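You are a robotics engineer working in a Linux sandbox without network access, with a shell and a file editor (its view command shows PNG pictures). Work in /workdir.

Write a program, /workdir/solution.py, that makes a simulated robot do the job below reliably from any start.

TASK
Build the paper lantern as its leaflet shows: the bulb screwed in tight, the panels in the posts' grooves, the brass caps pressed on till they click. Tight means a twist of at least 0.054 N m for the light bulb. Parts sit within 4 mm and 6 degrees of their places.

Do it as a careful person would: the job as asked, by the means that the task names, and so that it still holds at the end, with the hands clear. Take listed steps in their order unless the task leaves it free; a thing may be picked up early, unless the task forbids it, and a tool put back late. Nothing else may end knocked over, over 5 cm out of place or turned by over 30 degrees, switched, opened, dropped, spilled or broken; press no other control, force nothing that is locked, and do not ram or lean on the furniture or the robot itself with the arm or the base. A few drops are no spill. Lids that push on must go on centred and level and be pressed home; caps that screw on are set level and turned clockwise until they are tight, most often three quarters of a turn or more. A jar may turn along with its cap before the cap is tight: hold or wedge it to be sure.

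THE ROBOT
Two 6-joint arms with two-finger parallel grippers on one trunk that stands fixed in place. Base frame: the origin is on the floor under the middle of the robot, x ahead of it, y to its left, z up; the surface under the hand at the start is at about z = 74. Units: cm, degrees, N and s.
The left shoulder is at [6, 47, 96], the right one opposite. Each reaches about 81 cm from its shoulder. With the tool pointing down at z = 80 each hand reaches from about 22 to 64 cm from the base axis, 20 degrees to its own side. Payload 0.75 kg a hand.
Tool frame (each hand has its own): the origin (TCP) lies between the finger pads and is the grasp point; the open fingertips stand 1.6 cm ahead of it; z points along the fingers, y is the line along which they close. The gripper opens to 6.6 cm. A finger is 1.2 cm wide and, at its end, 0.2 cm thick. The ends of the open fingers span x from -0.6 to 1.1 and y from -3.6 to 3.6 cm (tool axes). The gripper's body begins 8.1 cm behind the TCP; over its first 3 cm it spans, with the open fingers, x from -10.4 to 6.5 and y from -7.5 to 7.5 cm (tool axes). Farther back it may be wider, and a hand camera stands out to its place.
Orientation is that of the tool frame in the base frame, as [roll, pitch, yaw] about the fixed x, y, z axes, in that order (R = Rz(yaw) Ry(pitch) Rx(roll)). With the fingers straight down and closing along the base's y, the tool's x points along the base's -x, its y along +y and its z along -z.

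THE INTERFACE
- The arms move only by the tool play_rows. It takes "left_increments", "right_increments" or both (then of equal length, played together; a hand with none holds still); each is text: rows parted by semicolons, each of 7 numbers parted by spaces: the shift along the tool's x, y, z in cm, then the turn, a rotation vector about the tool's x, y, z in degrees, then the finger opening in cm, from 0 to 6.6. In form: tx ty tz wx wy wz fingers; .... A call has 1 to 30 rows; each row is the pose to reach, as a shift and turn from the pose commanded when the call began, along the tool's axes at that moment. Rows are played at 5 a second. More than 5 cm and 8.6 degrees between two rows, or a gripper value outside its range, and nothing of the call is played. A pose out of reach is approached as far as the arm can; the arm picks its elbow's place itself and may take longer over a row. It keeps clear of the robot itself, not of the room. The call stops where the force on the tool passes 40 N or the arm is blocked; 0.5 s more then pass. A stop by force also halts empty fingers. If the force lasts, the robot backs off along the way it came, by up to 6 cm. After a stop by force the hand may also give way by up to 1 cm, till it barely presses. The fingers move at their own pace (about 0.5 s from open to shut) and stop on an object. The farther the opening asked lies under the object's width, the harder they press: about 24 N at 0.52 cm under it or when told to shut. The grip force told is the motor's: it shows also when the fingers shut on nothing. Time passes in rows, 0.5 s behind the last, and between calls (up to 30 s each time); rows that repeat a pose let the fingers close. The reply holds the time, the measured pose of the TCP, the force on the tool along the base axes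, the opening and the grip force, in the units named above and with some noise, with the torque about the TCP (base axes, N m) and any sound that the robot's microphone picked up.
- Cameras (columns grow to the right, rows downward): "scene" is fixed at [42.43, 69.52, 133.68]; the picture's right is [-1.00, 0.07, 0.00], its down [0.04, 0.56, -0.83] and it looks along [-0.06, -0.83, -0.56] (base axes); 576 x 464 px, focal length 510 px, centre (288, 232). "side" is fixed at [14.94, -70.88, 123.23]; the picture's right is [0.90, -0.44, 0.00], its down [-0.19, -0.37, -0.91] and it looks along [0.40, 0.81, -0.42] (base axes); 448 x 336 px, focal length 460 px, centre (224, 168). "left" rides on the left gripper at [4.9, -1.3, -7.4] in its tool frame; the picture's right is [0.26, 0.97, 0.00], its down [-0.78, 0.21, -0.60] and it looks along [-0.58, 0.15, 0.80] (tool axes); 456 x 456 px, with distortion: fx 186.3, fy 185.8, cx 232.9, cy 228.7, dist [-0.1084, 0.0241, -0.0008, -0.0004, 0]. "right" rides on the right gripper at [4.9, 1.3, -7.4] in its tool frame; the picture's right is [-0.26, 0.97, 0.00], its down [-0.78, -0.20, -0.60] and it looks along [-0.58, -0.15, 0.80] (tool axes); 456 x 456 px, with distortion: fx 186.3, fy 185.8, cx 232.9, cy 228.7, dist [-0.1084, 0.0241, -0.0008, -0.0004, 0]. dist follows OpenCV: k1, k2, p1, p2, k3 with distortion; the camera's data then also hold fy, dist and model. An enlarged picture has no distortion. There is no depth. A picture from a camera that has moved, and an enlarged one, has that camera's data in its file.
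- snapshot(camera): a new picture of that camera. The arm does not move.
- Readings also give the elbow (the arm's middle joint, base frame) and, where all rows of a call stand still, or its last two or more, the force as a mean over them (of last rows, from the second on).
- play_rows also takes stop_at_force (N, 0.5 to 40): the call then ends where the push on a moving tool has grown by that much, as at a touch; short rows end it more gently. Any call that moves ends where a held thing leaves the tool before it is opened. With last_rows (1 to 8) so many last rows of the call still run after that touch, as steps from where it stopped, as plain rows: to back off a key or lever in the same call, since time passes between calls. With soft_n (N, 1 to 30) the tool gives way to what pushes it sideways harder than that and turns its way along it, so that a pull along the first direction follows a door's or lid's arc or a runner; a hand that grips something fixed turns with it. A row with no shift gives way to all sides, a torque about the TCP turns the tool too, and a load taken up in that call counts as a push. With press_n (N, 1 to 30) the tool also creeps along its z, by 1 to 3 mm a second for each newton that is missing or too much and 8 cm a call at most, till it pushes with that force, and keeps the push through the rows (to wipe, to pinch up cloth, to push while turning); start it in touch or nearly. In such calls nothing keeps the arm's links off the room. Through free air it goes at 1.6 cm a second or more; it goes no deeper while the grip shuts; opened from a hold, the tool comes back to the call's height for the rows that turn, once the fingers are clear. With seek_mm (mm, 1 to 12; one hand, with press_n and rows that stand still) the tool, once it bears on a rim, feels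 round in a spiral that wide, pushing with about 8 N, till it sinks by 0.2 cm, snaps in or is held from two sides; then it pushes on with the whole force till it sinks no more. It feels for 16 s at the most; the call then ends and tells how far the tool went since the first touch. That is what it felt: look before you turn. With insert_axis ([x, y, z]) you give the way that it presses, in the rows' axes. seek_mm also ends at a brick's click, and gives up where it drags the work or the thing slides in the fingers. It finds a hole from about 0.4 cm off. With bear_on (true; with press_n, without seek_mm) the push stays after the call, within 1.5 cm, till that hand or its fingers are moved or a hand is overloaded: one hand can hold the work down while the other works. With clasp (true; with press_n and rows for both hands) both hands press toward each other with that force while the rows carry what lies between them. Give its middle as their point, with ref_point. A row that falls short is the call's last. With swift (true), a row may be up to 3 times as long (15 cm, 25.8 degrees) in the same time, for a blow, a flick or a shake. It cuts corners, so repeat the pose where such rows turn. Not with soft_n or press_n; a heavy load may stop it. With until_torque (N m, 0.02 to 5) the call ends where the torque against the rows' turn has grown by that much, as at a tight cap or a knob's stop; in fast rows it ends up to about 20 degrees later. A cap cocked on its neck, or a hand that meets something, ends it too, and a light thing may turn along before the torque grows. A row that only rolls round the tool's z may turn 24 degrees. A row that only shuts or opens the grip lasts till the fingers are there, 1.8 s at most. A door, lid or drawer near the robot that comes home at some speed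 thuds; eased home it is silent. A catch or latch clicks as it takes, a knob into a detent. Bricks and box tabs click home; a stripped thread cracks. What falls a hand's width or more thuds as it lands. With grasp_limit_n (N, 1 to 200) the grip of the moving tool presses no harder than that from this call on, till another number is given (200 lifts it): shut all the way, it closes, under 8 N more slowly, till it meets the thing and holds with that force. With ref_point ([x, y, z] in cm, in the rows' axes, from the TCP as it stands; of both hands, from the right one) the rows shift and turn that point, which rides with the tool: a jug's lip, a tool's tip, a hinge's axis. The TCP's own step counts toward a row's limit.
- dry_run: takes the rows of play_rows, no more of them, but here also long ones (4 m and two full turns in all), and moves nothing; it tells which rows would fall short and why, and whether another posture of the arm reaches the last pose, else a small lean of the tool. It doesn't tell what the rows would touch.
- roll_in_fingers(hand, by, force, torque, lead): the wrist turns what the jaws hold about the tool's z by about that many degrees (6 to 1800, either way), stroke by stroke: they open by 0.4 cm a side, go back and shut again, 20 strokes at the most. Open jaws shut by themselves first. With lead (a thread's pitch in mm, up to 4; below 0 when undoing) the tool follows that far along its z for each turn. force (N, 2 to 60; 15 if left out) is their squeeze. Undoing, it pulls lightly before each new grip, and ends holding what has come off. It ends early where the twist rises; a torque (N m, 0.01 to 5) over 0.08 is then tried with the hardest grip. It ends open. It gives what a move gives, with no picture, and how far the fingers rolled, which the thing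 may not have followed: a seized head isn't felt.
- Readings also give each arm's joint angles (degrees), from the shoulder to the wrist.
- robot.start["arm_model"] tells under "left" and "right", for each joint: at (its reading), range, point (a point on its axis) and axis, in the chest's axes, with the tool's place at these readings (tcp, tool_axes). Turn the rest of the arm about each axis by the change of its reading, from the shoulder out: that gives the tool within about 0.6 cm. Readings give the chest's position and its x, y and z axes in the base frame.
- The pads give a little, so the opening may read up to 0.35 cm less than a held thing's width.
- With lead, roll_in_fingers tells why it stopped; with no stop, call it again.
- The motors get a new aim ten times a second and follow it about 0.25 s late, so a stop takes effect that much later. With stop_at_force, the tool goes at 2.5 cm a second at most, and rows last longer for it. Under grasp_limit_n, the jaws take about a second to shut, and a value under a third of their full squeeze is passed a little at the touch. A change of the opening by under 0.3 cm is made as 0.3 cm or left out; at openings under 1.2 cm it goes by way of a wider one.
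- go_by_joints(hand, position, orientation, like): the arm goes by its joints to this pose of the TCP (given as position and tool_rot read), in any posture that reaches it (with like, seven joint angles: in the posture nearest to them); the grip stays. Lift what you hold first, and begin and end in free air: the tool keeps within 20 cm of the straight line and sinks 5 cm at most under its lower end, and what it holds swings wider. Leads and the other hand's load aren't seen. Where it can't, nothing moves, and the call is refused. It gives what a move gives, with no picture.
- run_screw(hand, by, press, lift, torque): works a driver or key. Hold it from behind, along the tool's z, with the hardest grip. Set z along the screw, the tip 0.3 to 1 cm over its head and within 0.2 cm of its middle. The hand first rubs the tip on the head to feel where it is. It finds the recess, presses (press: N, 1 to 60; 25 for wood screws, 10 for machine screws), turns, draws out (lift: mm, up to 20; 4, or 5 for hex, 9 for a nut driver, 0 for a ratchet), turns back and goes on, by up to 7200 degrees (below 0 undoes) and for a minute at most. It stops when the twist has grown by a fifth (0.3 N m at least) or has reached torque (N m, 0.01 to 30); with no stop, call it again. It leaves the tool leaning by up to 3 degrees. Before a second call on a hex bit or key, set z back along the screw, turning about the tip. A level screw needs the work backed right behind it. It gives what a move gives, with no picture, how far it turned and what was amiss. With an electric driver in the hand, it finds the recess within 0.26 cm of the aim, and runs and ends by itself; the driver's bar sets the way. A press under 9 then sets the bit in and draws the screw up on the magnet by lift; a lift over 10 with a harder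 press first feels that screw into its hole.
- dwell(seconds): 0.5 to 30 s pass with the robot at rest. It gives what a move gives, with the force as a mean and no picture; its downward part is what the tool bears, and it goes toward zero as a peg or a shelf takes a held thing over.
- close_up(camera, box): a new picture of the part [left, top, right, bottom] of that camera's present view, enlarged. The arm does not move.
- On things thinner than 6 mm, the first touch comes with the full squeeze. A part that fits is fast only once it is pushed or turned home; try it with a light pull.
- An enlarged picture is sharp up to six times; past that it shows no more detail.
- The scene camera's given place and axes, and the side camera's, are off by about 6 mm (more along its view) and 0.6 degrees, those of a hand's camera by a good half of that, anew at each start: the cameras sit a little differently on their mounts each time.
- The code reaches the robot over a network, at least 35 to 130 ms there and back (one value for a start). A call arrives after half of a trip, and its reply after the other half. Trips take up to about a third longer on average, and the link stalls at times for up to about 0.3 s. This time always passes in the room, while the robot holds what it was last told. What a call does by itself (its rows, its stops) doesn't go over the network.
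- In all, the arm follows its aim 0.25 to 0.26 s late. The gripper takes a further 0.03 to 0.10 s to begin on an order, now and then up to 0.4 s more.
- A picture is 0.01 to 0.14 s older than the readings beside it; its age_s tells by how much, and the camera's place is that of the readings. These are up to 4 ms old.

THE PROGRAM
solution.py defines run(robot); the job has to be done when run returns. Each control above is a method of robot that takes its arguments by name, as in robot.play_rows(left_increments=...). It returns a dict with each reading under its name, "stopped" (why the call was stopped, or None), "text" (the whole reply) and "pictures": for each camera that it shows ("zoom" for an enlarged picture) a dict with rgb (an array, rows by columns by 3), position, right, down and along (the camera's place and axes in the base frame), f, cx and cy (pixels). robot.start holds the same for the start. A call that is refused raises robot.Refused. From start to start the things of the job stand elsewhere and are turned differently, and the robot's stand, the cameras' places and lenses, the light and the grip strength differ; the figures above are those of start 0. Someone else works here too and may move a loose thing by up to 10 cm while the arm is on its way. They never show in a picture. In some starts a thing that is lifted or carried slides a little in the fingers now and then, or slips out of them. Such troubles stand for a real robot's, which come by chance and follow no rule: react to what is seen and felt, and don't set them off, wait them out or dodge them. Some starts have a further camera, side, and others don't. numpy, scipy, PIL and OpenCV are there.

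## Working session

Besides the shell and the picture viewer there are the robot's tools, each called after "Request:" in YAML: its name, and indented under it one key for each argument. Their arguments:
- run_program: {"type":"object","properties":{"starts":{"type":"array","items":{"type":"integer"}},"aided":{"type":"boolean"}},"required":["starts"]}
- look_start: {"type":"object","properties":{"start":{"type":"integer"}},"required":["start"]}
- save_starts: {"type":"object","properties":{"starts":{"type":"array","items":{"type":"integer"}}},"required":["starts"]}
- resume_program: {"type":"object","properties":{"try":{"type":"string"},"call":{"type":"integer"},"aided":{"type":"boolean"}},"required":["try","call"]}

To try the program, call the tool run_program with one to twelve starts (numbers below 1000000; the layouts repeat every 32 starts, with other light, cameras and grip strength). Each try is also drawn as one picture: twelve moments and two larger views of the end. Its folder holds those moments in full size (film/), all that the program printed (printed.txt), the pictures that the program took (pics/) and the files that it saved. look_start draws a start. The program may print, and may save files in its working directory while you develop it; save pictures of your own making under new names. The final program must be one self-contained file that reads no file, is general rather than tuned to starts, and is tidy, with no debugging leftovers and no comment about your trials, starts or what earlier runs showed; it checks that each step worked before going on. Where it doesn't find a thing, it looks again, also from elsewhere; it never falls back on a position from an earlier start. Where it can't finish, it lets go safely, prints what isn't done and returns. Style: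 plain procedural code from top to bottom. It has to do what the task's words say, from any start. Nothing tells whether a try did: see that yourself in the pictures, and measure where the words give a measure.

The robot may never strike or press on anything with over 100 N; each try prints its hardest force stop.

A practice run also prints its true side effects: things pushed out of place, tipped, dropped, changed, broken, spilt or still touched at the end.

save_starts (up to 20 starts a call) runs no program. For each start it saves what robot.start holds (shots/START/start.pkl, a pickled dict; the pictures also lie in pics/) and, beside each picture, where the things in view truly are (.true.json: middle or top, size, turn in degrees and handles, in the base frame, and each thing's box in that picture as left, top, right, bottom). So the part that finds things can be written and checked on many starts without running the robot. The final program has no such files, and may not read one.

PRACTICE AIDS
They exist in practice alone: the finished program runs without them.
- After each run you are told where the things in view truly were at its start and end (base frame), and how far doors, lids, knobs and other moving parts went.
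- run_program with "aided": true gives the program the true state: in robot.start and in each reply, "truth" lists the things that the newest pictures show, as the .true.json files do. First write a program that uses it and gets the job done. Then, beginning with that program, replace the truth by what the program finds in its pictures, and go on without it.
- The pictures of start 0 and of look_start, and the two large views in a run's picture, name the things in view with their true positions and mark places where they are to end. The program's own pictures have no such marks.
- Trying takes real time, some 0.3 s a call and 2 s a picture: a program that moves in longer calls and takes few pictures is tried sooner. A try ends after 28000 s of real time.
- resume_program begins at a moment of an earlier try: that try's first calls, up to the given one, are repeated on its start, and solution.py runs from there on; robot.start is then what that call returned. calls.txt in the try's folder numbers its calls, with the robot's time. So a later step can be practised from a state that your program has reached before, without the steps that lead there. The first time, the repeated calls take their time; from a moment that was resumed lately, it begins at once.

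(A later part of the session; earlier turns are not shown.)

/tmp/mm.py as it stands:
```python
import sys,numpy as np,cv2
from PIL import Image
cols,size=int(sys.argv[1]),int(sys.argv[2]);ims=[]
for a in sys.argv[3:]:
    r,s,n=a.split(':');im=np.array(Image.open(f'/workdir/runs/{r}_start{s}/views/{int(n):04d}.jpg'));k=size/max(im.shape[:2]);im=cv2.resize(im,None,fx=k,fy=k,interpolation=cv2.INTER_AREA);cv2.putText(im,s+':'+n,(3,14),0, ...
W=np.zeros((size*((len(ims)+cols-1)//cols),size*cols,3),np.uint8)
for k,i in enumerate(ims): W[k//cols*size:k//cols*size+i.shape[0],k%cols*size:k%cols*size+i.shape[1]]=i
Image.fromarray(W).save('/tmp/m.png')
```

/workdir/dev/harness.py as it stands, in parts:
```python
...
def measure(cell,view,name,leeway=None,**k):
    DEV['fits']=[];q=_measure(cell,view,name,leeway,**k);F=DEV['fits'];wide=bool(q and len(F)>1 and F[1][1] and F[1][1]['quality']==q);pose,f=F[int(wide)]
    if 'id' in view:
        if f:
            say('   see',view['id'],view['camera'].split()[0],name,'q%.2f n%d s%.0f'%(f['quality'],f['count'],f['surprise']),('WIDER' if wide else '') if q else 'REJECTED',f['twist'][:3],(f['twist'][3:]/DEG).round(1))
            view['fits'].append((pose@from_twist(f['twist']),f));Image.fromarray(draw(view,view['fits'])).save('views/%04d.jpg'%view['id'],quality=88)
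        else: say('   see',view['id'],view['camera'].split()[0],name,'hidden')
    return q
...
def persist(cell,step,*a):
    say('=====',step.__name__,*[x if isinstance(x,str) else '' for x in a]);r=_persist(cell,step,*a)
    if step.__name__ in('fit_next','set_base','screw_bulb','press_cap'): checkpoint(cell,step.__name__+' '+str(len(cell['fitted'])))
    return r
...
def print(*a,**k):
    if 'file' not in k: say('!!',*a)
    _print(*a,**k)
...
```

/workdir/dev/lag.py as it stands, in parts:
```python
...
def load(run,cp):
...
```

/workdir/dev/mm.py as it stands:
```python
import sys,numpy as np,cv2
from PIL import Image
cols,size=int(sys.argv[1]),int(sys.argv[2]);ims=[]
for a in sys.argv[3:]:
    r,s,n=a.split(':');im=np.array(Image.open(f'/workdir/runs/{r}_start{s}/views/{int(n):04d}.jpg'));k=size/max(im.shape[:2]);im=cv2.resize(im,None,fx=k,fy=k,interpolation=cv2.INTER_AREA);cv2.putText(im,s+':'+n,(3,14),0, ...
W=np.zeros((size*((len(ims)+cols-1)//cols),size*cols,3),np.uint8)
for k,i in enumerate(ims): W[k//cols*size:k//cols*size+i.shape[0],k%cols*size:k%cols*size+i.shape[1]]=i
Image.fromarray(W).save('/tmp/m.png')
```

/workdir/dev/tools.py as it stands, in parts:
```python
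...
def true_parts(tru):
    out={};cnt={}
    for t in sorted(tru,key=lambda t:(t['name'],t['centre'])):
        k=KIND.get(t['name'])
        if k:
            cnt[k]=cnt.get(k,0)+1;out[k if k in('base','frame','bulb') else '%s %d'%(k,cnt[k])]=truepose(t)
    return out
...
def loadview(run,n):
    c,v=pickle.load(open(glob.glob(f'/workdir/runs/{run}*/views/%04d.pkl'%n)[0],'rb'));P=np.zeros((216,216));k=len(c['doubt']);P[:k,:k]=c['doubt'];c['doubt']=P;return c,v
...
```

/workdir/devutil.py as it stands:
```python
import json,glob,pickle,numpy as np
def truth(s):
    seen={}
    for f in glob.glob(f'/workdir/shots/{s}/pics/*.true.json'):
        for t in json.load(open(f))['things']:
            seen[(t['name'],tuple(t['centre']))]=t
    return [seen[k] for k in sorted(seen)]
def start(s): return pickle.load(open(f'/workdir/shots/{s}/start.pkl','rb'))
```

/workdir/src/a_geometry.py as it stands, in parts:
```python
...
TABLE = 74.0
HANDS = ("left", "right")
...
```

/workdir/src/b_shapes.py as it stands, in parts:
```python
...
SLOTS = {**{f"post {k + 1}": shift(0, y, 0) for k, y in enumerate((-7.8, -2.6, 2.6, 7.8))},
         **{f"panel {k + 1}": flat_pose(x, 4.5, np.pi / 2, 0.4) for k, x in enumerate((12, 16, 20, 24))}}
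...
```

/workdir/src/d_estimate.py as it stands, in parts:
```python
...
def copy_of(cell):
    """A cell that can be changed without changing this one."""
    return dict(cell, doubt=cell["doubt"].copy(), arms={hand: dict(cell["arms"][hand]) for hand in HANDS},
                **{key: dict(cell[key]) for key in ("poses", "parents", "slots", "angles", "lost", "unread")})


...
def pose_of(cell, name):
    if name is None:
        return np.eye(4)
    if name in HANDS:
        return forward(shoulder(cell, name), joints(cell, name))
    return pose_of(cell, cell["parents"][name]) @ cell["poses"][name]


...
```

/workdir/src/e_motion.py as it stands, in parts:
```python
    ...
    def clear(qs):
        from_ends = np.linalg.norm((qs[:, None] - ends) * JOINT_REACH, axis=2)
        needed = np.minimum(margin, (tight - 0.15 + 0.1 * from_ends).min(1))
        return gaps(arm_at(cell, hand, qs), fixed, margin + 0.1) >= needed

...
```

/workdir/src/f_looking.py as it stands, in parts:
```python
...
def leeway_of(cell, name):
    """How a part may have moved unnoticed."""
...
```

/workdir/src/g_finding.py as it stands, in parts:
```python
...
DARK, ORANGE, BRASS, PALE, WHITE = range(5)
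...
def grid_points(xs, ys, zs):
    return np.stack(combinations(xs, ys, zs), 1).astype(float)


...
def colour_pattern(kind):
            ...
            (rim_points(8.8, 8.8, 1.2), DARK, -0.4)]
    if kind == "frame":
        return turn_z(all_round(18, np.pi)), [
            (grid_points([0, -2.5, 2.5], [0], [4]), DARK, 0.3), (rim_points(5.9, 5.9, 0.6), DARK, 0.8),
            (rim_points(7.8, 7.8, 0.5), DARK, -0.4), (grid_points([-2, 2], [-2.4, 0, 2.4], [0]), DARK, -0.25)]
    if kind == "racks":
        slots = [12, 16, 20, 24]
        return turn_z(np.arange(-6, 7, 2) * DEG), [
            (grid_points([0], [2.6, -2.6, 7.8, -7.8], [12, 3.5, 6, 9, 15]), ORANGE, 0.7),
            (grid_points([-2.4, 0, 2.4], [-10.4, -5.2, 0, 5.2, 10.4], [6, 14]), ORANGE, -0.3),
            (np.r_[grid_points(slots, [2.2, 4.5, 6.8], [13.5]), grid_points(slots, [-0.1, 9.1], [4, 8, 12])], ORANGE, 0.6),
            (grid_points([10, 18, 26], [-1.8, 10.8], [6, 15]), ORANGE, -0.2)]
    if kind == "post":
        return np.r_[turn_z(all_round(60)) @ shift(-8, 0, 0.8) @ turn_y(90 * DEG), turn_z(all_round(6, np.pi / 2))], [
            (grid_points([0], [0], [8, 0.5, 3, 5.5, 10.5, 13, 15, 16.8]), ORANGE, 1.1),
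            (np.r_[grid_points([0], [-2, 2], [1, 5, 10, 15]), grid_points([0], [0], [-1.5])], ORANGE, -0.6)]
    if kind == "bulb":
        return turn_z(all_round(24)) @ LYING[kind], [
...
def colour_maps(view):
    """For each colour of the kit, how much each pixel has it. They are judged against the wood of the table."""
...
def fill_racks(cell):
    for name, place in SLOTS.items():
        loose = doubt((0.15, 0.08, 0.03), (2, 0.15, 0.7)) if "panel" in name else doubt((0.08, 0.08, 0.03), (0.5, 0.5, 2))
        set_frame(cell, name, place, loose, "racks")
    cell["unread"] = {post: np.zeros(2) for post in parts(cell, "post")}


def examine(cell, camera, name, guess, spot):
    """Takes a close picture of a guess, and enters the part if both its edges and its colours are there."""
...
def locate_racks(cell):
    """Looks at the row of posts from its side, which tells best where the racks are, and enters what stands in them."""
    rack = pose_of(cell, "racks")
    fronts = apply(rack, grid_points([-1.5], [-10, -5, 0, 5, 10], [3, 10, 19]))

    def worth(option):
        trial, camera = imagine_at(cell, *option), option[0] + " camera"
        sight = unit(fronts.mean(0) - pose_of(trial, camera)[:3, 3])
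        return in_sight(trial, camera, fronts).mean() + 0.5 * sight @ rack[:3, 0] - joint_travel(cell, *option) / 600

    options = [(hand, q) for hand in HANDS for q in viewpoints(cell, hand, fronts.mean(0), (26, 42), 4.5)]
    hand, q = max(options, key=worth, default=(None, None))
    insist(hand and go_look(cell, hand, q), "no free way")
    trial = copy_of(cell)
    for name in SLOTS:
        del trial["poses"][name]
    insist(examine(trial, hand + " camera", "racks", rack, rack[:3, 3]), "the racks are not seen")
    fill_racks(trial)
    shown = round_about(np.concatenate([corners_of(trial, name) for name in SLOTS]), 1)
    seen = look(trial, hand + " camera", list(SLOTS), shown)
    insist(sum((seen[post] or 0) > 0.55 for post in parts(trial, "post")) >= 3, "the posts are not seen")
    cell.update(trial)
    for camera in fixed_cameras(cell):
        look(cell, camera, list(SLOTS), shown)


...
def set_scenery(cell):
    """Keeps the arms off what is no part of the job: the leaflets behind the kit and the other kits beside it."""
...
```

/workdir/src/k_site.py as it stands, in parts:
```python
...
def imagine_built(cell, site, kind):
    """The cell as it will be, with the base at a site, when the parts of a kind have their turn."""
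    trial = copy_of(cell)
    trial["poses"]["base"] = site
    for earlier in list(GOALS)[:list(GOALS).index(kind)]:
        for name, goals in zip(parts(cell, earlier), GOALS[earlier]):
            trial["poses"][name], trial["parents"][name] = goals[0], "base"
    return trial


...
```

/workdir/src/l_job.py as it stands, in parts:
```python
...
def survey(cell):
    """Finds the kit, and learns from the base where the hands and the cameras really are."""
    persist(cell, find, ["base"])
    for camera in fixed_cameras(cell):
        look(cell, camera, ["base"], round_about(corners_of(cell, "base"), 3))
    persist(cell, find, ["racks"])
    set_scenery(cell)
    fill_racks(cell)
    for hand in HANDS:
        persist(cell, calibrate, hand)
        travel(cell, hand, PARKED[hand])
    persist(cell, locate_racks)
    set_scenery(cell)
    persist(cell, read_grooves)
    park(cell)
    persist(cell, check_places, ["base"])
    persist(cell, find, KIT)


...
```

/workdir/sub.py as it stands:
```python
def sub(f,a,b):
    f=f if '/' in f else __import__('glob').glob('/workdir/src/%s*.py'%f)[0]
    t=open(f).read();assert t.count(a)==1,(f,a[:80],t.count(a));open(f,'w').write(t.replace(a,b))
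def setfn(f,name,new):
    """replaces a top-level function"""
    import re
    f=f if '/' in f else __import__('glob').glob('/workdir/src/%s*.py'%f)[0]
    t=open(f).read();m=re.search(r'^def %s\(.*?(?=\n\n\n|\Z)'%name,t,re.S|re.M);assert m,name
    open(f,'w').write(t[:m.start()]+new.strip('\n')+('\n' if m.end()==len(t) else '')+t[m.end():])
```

Request:
run_program:
  starts: [0,1,2,3]

```text
start 0: the program ran to its end; ended at 719 s after 388 calls; force stops 0; side effects: none; picture: runs/026_start0/film.png
truly, at the start (base frame, cm): lantern base middle [49.4, 0.5, 76.4], turned 94.0 degrees; lantern post middle [35.5, 23.3, 82.8], turned -90.0 degrees; lantern post middle [35.5, 18.1, 82.8], turned 90.0 degrees; lantern post middle [35.5, 12.9, 82.8], turned 0.0 degrees; lantern post middle [35.5, 7.7, 82.8], turned -90.0 degrees; paper panel middle [47.3, 20.0, 81.1], turned -90.0 degrees; paper panel middle [51.7, 20.0, 81.1], turned -90.0 degrees; paper panel middle [55.3, 20.0, 81.1], turned -90.0 degrees; paper panel middle [59.7, 20.0, 81.1], turned -90.0 degrees; lantern top frame middle [54.3, -17.5, 76.3], turned -88.0 degrees; light bulb middle [41.3, -21.4, 75.5], turned 72.0 degrees; brass post cap middle [32.6, 1.3, 74.8], turned -7.0 degrees; brass post cap middle [42.9, 22.5, 74.8], turned 21.0 degrees; brass post cap middle [29.8, -8.8, 74.8], turned 36.0 degrees; brass post cap middle [62.2, -6.9, 74.8], turned -163.0 degrees; yellow valve middle [36.6, -29.3, 78.2], turned -90.0 degrees
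truly, at the end (base frame, cm): lantern base middle [45.8, 4.8, 76.4], turned 55.0 degrees; lantern post middle [53.3, 6.2, 83.6], turned 145.0 degrees; lantern post middle [47.1, -2.7, 83.6], turned 55.0 degrees; lantern post middle [38.3, 3.5, 83.6], turned -35.0 degrees; lantern post middle [39.0, 9.5, 82.8], turned -90.0 degrees; paper panel middle [47.3, 20.0, 81.1], turned -90.0 degrees; paper panel middle [51.7, 20.0, 81.1], turned -90.0 degrees; paper panel middle [55.3, 20.0, 81.1], turned -90.0 degrees; paper panel middle [59.7, 20.0, 81.1], turned -90.0 degrees; lantern top frame middle [54.3, -17.5, 76.3], turned -88.0 degrees; light bulb middle [45.8, 4.8, 80.7], turned -147.0 degrees; brass post cap middle [32.6, 1.3, 74.8], turned -7.0 degrees; brass post cap middle [42.9, 22.5, 74.8], turned 21.0 degrees; brass post cap middle [29.8, -8.8, 74.8], turned 36.0 degrees; brass post cap middle [62.2, -6.9, 74.8], turned -163.0 degrees; tube shield middle [36.6, -34.8, 78.3], turned 90.0 degrees
Trouble: the racks are not seen.
Trouble: the racks are not seen.
Trouble: the racks are not seen.
Trouble: post 1 is not at its seat.
Trouble: the base has moved.
Trouble: post 1 is not where it was.
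Trouble: post 1 is not where it was.
Trouble: post 1 is not where it was.
Trouble: post 1 is not where it was.
Trouble: post 1 is not where it was.
Stopped: a step has failed again and again.
Not done: post, panel, frame, cap.

start 1: the program ran to its end; ended at 160 s after 68 calls; force stops 0; side effects: none; picture: runs/026_start1/film.png
truly, at the start (base frame, cm): lantern base middle [54.1, -18.1, 76.4], turned -177.0 degrees; lantern post middle [35.5, 3.3, 82.8], turned -90.0 degrees; lantern post middle [35.5, -1.9, 82.8], turned 90.0 degrees; lantern post middle [35.5, -7.1, 82.8], turned 0.0 degrees; lantern post middle [35.5, -12.3, 82.8], turned -90.0 degrees; paper panel middle [47.3, 0.0, 81.1], turned -90.0 degrees; paper panel middle [51.7, 0.0, 81.1], turned -90.0 degrees; paper panel middle [55.3, 0.0, 81.1], turned -90.0 degrees; paper panel middle [59.7, 0.0, 81.1], turned -90.0 degrees; lantern top frame middle [55.1, -36.8, 76.3], turned -112.0 degrees; light bulb middle [31.8, -36.8, 75.5], turned 71.0 degrees; brass post cap middle [43.0, -27.9, 74.8], turned -53.0 degrees; brass post cap middle [41.8, 6.1, 74.8], turned 105.0 degrees; brass post cap middle [38.3, -30.0, 74.8], turned -10.0 degrees; brass post cap middle [37.3, -18.5, 74.8], turned -93.0 degrees; carousel platter middle [49.5, 21.5, 76.3], turned -90.0 degrees
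truly, at the end (base frame, cm): lantern base middle [54.1, -18.1, 76.4], turned -177.0 degrees; lantern post middle [35.5, 3.3, 82.8], turned -90.0 degrees; lantern post middle [35.5, -1.9, 82.8], turned 90.0 degrees; lantern post middle [35.5, -7.1, 82.8], turned 0.0 degrees; lantern post middle [35.5, -12.3, 82.8], turned -90.0 degrees; paper panel middle [47.3, 0.0, 81.1], turned -90.0 degrees; paper panel middle [51.7, 0.0, 81.1], turned -90.0 degrees; paper panel middle [55.3, 0.0, 81.1], turned -90.0 degrees; paper panel middle [59.7, 0.0, 81.1], turned -90.0 degrees; lantern top frame middle [55.1, -36.8, 76.3], turned -112.0 degrees; light bulb middle [31.8, -36.8, 75.5], turned 71.0 degrees; brass post cap middle [43.0, -27.9, 74.8], turned -53.0 degrees; brass post cap middle [41.8, 6.1, 74.8], turned 105.0 degrees; brass post cap middle [38.3, -30.0, 74.8], turned -10.0 degrees; brass post cap middle [37.3, -18.5, 74.8], turned -93.0 degrees; carousel column middle [33.5, 43.0, 77.6], turned 90.0 degrees
Trouble: the racks are not seen.
Trouble: the racks are not seen.
Trouble: the racks are not seen.
Trouble: the racks are not seen.
Trouble: the racks are not seen.
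Stopped: a step has failed again and again.
Not done: bulb, post, panel, frame, cap.

start 2: the program ran to its end; ended at 164 s after 67 calls; force stops 0; side effects: none; picture: runs/026_start2/film.png
truly, at the start (base frame, cm): lantern base middle [49.7, 3.8, 76.4], turned 143.0 degrees; lantern post middle [35.5, 23.3, 82.8], turned -90.0 degrees; lantern post middle [35.5, 18.1, 82.8], turned 90.0 degrees; lantern post middle [35.5, 12.9, 82.8], turned 0.0 degrees; lantern post middle [35.5, 7.7, 82.8], turned -90.0 degrees; paper panel middle [47.3, 20.0, 81.1], turned -90.0 degrees; paper panel middle [51.7, 20.0, 81.1], turned -90.0 degrees; paper panel middle [55.3, 20.0, 81.1], turned -90.0 degrees; paper panel middle [59.7, 20.0, 81.1], turned -90.0 degrees; lantern top frame middle [52.0, -16.2, 76.3], turned -97.0 degrees; light bulb middle [39.2, -13.3, 75.5], turned -69.0 degrees; brass post cap middle [31.2, -12.1, 74.8], turned 54.0 degrees; brass post cap middle [40.0, -20.6, 74.8], turned 67.0 degrees; brass post cap middle [62.8, -3.3, 74.8], turned -24.0 degrees; brass post cap middle [30.6, -4.7, 74.8], turned 25.0 degrees; yellow valve middle [36.6, -29.3, 78.2], turned -90.0 degrees
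truly, at the end (base frame, cm): lantern base middle [49.7, 3.8, 76.4], turned 143.0 degrees; lantern post middle [35.5, 23.3, 82.8], turned -90.0 degrees; lantern post middle [35.5, 18.1, 82.8], turned 90.0 degrees; lantern post middle [35.5, 12.9, 82.8], turned 0.0 degrees; lantern post middle [35.5, 7.7, 82.8], turned -90.0 degrees; paper panel middle [47.3, 20.0, 81.1], turned -90.0 degrees; paper panel middle [51.7, 20.0, 81.1], turned -90.0 degrees; paper panel middle [55.3, 20.0, 81.1], turned -90.0 degrees; paper panel middle [59.7, 20.0, 81.1], turned -90.0 degrees; lantern top frame middle [52.0, -16.2, 76.3], turned -97.0 degrees; light bulb middle [39.2, -13.3, 75.5], turned -69.0 degrees; brass post cap middle [31.2, -12.1, 74.8], turned 54.0 degrees; brass post cap middle [40.0, -20.6, 74.8], turned 67.0 degrees; brass post cap middle [62.8, -3.3, 74.8], turned -24.0 degrees; brass post cap middle [30.6, -4.7, 74.8], turned 25.0 degrees; tube shield middle [36.6, -34.8, 78.3], turned 90.0 degrees
Trouble: the racks are not seen.
Trouble: the racks are not seen.
Trouble: the racks are not seen.
Trouble: the racks are not seen.
Trouble: the racks are not seen.
Stopped: a step has failed again and again.
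Not done: bulb, post, panel, frame, cap.

start 3: the program ran to its end; ended at 1168 s after 671 calls; force stops 1, the hardest at 40 N; side effects: none; picture: runs/026_start3/film.png
truly, at the start (base frame, cm): lantern base middle [53.0, -2.2, 76.4], turned 19.0 degrees; lantern post middle [30.5, 18.3, 82.8], turned -90.0 degrees; lantern post middle [30.5, 13.1, 82.8], turned 90.0 degrees; lantern post middle [30.5, 7.9, 82.8], turned 0.0 degrees; lantern post middle [30.5, 2.7, 82.8], turned -90.0 degrees; paper panel middle [42.3, 15.0, 81.1], turned -90.0 degrees; paper panel middle [46.7, 15.0, 81.1], turned -90.0 degrees; paper panel middle [50.3, 15.0, 81.1], turned -90.0 degrees; paper panel middle [54.7, 15.0, 81.1], turned -90.0 degrees; lantern top frame middle [53.3, -20.4, 76.3], turned -96.0 degrees; light bulb middle [39.3, 2.0, 75.5], turned 54.0 degrees; brass post cap middle [41.7, -17.3, 74.8], turned 153.0 degrees; brass post cap middle [36.2, -12.8, 74.8], turned -29.0 degrees; brass post cap middle [40.9, -9.5, 74.8], turned 121.0 degrees; brass post cap middle [39.1, -27.0, 74.8], turned 0.0 degrees; yellow valve middle [31.6, -34.3, 78.2], turned -90.0 degrees
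truly, at the end (base frame, cm): lantern base middle [40.3, 1.7, 76.4], turned -16.0 degrees; lantern post middle [47.1, 5.4, 83.6], turned 164.0 degrees; lantern post middle [44.1, -4.9, 83.6], turned 74.0 degrees; lantern post middle [36.7, 8.4, 83.6], turned -106.0 degrees; lantern post middle [33.6, -2.0, 83.6], turned -16.0 degrees; paper panel middle [38.8, -3.4, 83.5], turned -16.0 degrees; paper panel middle [45.6, 0.3, 83.5], turned -106.0 degrees; paper panel middle [35.2, 3.3, 83.5], turned -107.0 degrees; paper panel middle [41.9, 6.9, 83.5], turned -16.0 degrees; lantern top frame middle [40.4, 1.7, 92.6], turned -106.0 degrees; light bulb middle [40.3, 1.7, 80.7], turned -75.0 degrees; brass post cap middle [47.1, 5.4, 92.7], turned -88.0 degrees; brass post cap middle [44.0, -4.9, 92.7], turned -102.0 degrees; brass post cap middle [40.7, -9.7, 74.8], turned -140.0 degrees; brass post cap middle [33.6, -2.0, 92.8], turned -160.0 degrees; yellow valve middle [31.6, -34.3, 78.2], turned -90.0 degrees
Trouble: the racks are not seen.
Trouble: the racks are not seen.
Trouble: cap 4 has not clicked.
Trouble: cap 4 has not clicked.
Trouble: cap 4 has not clicked.
Trouble: cap 4 has not clicked.
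Trouble: cap 4 has not clicked.
Stopped: a step has failed again and again.
Not done: cap.
```

```bash
cd /workdir && for s in 0 1 2; do ./lg 026_start$s see | sed -n '/= locate_racks/,/-> locate_racks/p' | cut -c1-130 | head -14; done; python3 dev/mm.py 4 380 026:1:57 026:1:59 026:2:56 026:2:58 2>&1 | tail -1; ls runs/026_start1/views | tail -10 | tr '\n' ' '; ls runs/026_start2/views | tail -10| tr '\n' ' '
```

```text
[57 143s] ===== locate_racks
[59 148s]   -> examine right camera racks [36.21 17.05] False 
[59 148s] !! Trouble: the racks are not seen.
[61 151s]   -> examine right camera racks [36.21 17.05] False 
[61 151s] !! Trouble: the racks are not seen.
[63 154s]    see 63 right racks q0.39 n665 s2  [-0.18 -0.85 -0.17] [-0.1  0.1 -0.4]
[63 154s]   -> examine right camera racks [36.21 17.05] False 
[63 154s] !! Trouble: the racks are not seen.
[65 158s]    see 65 right racks q0.58 n1029 s1  [ 0.39 -0.53  0.11] [ 0.1 -0.1 -0.3]
[65 158s]   -> examine right camera racks [36.21 17.05] True [35.87 15.79 73.99] yaw -0.3 tilt 0.0
[66 158s]    see 66 right post 1 q0.75 n189 s1  [0.1  0.07 0.09] [-0.   0.2  0.7]
[66 158s]    see 66 right post 2 q0.76 n226 s1  [ 0.02 -0.01 -0.04] [-0.1  0.   1.5]
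[66 158s]    see 66 right post 3 q0.76 n204 s3  [ 0.02 -0.01  0.05] [-0.1  0.2  2.7]
[66 158s]    see 66 right post 4 q0.72 n186 s2  [ 0.09  0.01 -0.01] [-0.1 -0.   2.2]
[56 137s] ===== locate_racks
[58 141s]   -> examine right camera racks [34.66 -6.35] False 
[58 141s] !! Trouble: the racks are not seen.
[60 144s]    see 60 right racks q0.53 n1003 s7  [-1.74  0.06 -0.09] [ 0.3  0.1 -2.4]
[60 144s]   -> examine right camera racks [34.66 -6.35] False 
[60 144s] !! Trouble: the racks are not seen.
[62 147s]   -> examine right camera racks [34.66 -6.35] False 
[62 147s] !! Trouble: the racks are not seen.
[64 150s]   -> examine right camera racks [34.66 -6.35] False 
[64 150s] !! Trouble: the racks are not seen.
[66 153s]   -> examine right camera racks [34.66 -6.35] False 
[66 153s] !! Trouble: the racks are not seen.
[66 153s] COMPARE layout 1 base 0.3/-0 bulb MISSING frame MISSING post1 2.1/90<<< post2 2.0/-0<<< post3 2.0/-90<<< post4 2.0/90<<<
[66 153s] !! Stopped: a step has failed again and again.
[55 141s] ===== locate_racks
[57 146s]   -> examine left camera racks [35.23 14.91] False 
[57 146s] !! Trouble: the racks are not seen.
[59 149s]   -> examine left camera racks [35.23 14.91] False 
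[59 149s] !! Trouble: the racks are not seen.
[61 153s]   -> examine left camera racks [35.23 14.91] False 
[61 153s] !! Trouble: the racks are not seen.
[63 156s]   -> examine left camera racks [35.23 14.91] False 
[63 156s] !! Trouble: the racks are not seen.
[65 160s]   -> examine left camera racks [35.23 14.91] False 
[65 160s] !! Trouble: the racks are not seen.
[65 160s] COMPARE layout 2 base 0.5/0 bulb MISSING frame MISSING post1 0.7/90<<< post2 0.6/-0 post3 0.6/-90<<< post4 0.6/90<<< pan
[65 160s] !! Stopped: a step has failed again and again.
[67 164s] !! Not done: bulb, post, panel, frame, cap.
FileNotFoundError: [Errno 2] No such file or directory: '/workdir/runs/026_start1/views/0057.jpg'
0058.jpg 0058.pkl 0060.jpg 0060.pkl 0062.jpg 0062.pkl 0064.jpg 0064.pkl 0066.jpg 0066.pkl 0057.jpg 0057.pkl 0059.jpg 0059.pkl 0061.jpg 0061.pkl 0063.jpg 0063.pkl 0065.jpg 0065.pkl 
```

```bash
cd /workdir && cat dev/lib.py; grep -n "def loadview" -A8 dev/tools.py; python3 - <<'E'
exec(open('/workdir/dev/lib.py').read())
ims=[]
for d,n in (('026_start0',59),('026_start1',58),('026_start1',60),('026_start2',57),('026_start2',61)):
    c,v=pickle.load(open(f'runs/{d}/views/%04d.pkl'%n,'rb'));m=colour_maps(v)[ORANGE]
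    ims.append(np.r_[cv2.resize(v['rgb'],(300,300)),cv2.resize(np.dstack([m*255]*3).astype(np.uint8),(300,300))])
Image.fromarray(np.hstack(ims)).save('/tmp/m.png')
E
```

```text
import sys,glob,pickle,time,json,os
sys.path.insert(0,'/workdir')
for _f in sorted(glob.glob('/workdir/src/*.py')): exec(compile(open(_f).read(),_f,'exec'))
exec(open('/workdir/dev/tools.py').read())
from devutil import truth,start
46:def loadview(run,n):
47-    c,v=pickle.load(open(glob.glob(f'/workdir/runs/{run}*/views/%04d.pkl'%n)[0],'rb'));P=np.zeros((216,216));k=len(c['doubt']);P[:k,:k]=c['doubt'];c['doubt']=P;return c,v
48-def rect(v,pose,o,ex,ey,W,H,s=40):
49-    u,w=np.meshgrid(np.arange(W*s)/s,np.arange(H*s)/s);P=np.array(o)+u[...,None]*np.array(ex)+w[...,None]*np.array(ey)
50-    px=to_pixels(v,apply(pose,P.reshape(-1,3))).reshape(P.shape[:2]+(2,)).astype(np.float32)
51-    im=cv2.remap(v['rgb'],px[...,0],px[...,1],cv2.INTER_CUBIC)
52-    for k in range(W): cv2.line(im,(k*s,0),(k*s,8),(0,255,255))
53-    for k in range(H): cv2.line(im,(0,k*s),(8,k*s),(0,255,255))
54-    return im
```

View /tmp/m.png

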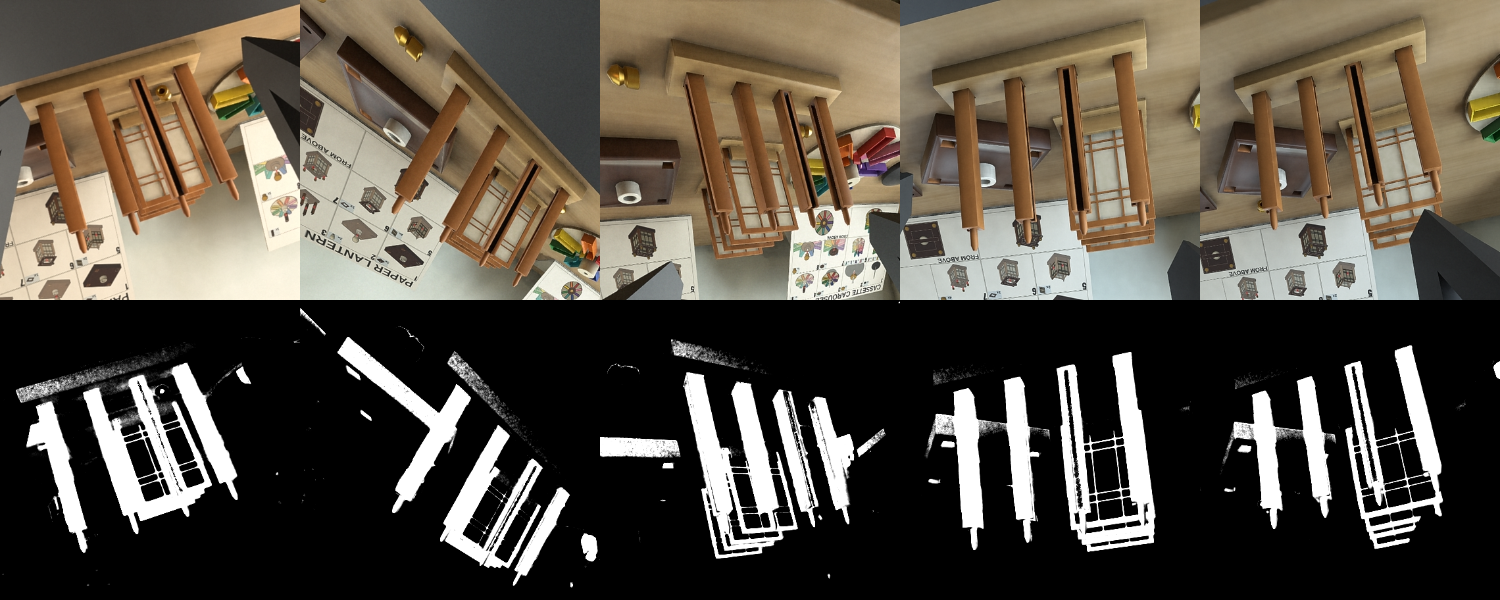

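```bash
cd /workdir && cat > /tmp/ed9.py <<'E'
from sub import *
sub('g_','''    trial = copy_of(cell)
    for name in SLOTS:
        del trial["poses"][name]
''','''    trial = dict(copy_of(cell), scenery=[])
    for name in ["racks", *SLOTS]:
        del trial["poses"][name]
''')
sub('g_','''    fill_racks(trial)
''','''    fill_racks(trial)
    set_scenery(trial)
''')
sub('l_','''    persist(cell, locate_racks)
    set_scenery(cell)
''','''    persist(cell, locate_racks)
''')
sub('g_','''[12, 3.5, 6, 9, 15]), ORANGE, 0.7),
''','''[12, 3, 6, 9, 15, 16.8]), ORANGE, 0.7),
            (grid_points([0], [2.6, -2.6, 7.8, -7.8], [0.5, 18.6]), ORANGE, -0.1),
''')
E
python3 /tmp/ed9.py; cat > dev/t_racks.py <<'E'
exec(open('/workdir/dev/lib.py').read())
import re
_ms=match_shape;DBG=[]
def match_shape(*a,**k):
    f=_ms(*a,**k);DBG.append('q%.2f'%f['quality'] if f else '-');return f
for f in sorted(x for r in sys.argv[1:] for x in glob.glob(f'/workdir/runs/{r}_start*/log.txt')):
    d=f.split('/')[-2];s=int(d.split('start')[1])%32;T=true_parts(truth(s))
    for l in open(f):
        m=re.match(r'\[(\d+) \d+s\] +-> examine (\w+) camera racks +\[ *(\S+) +(\S+) *\]',l)
        if not m: continue
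        c,v=loadview(d+'/'[:0],int(m[1])) if 0 else pickle.load(open(f'/workdir/runs/{d}/views/%04d.pkl'%int(m[1]),'rb'));P=np.zeros((216,216));k=len(c['doubt']);P[:k,:k]=c['doubt'];c['doubt']=P
        take_view=lambda *a:v
        c['scenery']=[]
        for n in ['racks',*SLOTS]: c['poses'].pop(n,None)
        DBG.clear();r=examine(c,v['camera'],'racks',np.eye(4),np.array([float(m[3]),float(m[4]),TABLE]))
        e=(pose_of(c,'racks')-pose_of(c,'base')+T['base']-T['post 1'])[:2,3]-(0,7.8) if r else None
        if r and m[2] in HANDS: fill_racks(c);DBG.append('|');[measure(c,v,n,leeway_of(c,n)) for n in SLOTS]
        print(d,m[1],m[2],r,e if e is None else e.round(2),*DBG)
E
python3 dev/t_racks.py 026
```

```text
026_start0 10 scene True [-0.05  1.14] q0.43
026_start0 59 right True [-0.17 -0.05] q0.51 | q0.71 q0.88 q0.67 q0.75 q0.75 q0.84 q0.78 q0.93
026_start0 61 right True [-0.33 -0.01] q0.61 | q0.88 q0.86 q0.65 q0.71 q0.74 q0.79 q0.72 q0.79
026_start0 63 right False None q0.30
026_start0 65 right True [0.32 0.16] q0.52 | q0.72 q0.70 q0.71 q0.65 q0.72 q0.77 q0.75 q0.85
026_start1 10 scene True [-0.5  -0.95] q0.44
026_start1 58 right True [-0.19 -0.18] q0.63 | q0.77 q0.85 q0.68 q0.78 q0.79 q0.83 q0.83 q0.85
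026_start1 60 right True [ 0.06 -0.02] q0.57 | q0.78 q0.81 q0.73 q0.87 q0.66 q0.70 q0.64 q0.70
026_start1 62 right True [-0.26 -0.12] q0.69 | q0.92 q0.72 q0.82 q0.85 q0.88 q0.62 q0.79 q0.76
026_start1 64 right True [-0.28 -0.2 ] q0.63 | q0.88 q0.84 q0.74 q0.63 q0.86 q0.73 q0.65 q0.64
026_start1 66 right True [-0.25 -0.06] q0.53 | q0.72 q0.89 q0.82 q0.82 q0.81 q0.68 q0.81 q0.78
026_start2 10 scene True [-0.13 -0.48] q0.45
026_start2 57 left True [-0.23  0.23] q0.63 | q0.88 q0.74 q0.80 q0.85 q0.82 q0.69 q0.73 q0.83
026_start2 59 left True [-0.17  0.14] q0.67 | q0.91 q0.73 q0.87 q0.76 q0.82 q0.90 q0.84 q0.90
026_start2 61 left True [-0.22  0.24] q0.62 | q0.86 q0.75 q0.84 q0.72 q0.81 q0.71 q0.64 q0.74
026_start2 63 left True [-0.22  0.04] q0.57 | q0.82 q0.85 q0.51 q0.52 q0.59 q0.86 q0.85 q0.75 q0.89
026_start2 65 left True [-0.18  0.25] q0.63 | q0.89 q0.70 q0.72 q0.94 q0.81 q0.86 q0.71 q0.93
026_start3 10 scene True [0.52 0.15] q0.66
026_start3 57 left True [-0.19  0.13] q0.54 | q0.79 q0.69 q0.52 q0.65 q0.67 q0.79 q0.67 q0.59 q0.64
026_start3 59 left True [-0.22  0.05] q0.64 | q0.84 q0.71 q0.77 q0.73 q0.72 q0.66 - -
026_start3 61 left True [-0.02 -0.01] q0.59 | q0.90 q0.69 q0.70 q0.82 q0.66 q0.76 q0.82 q0.82
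```

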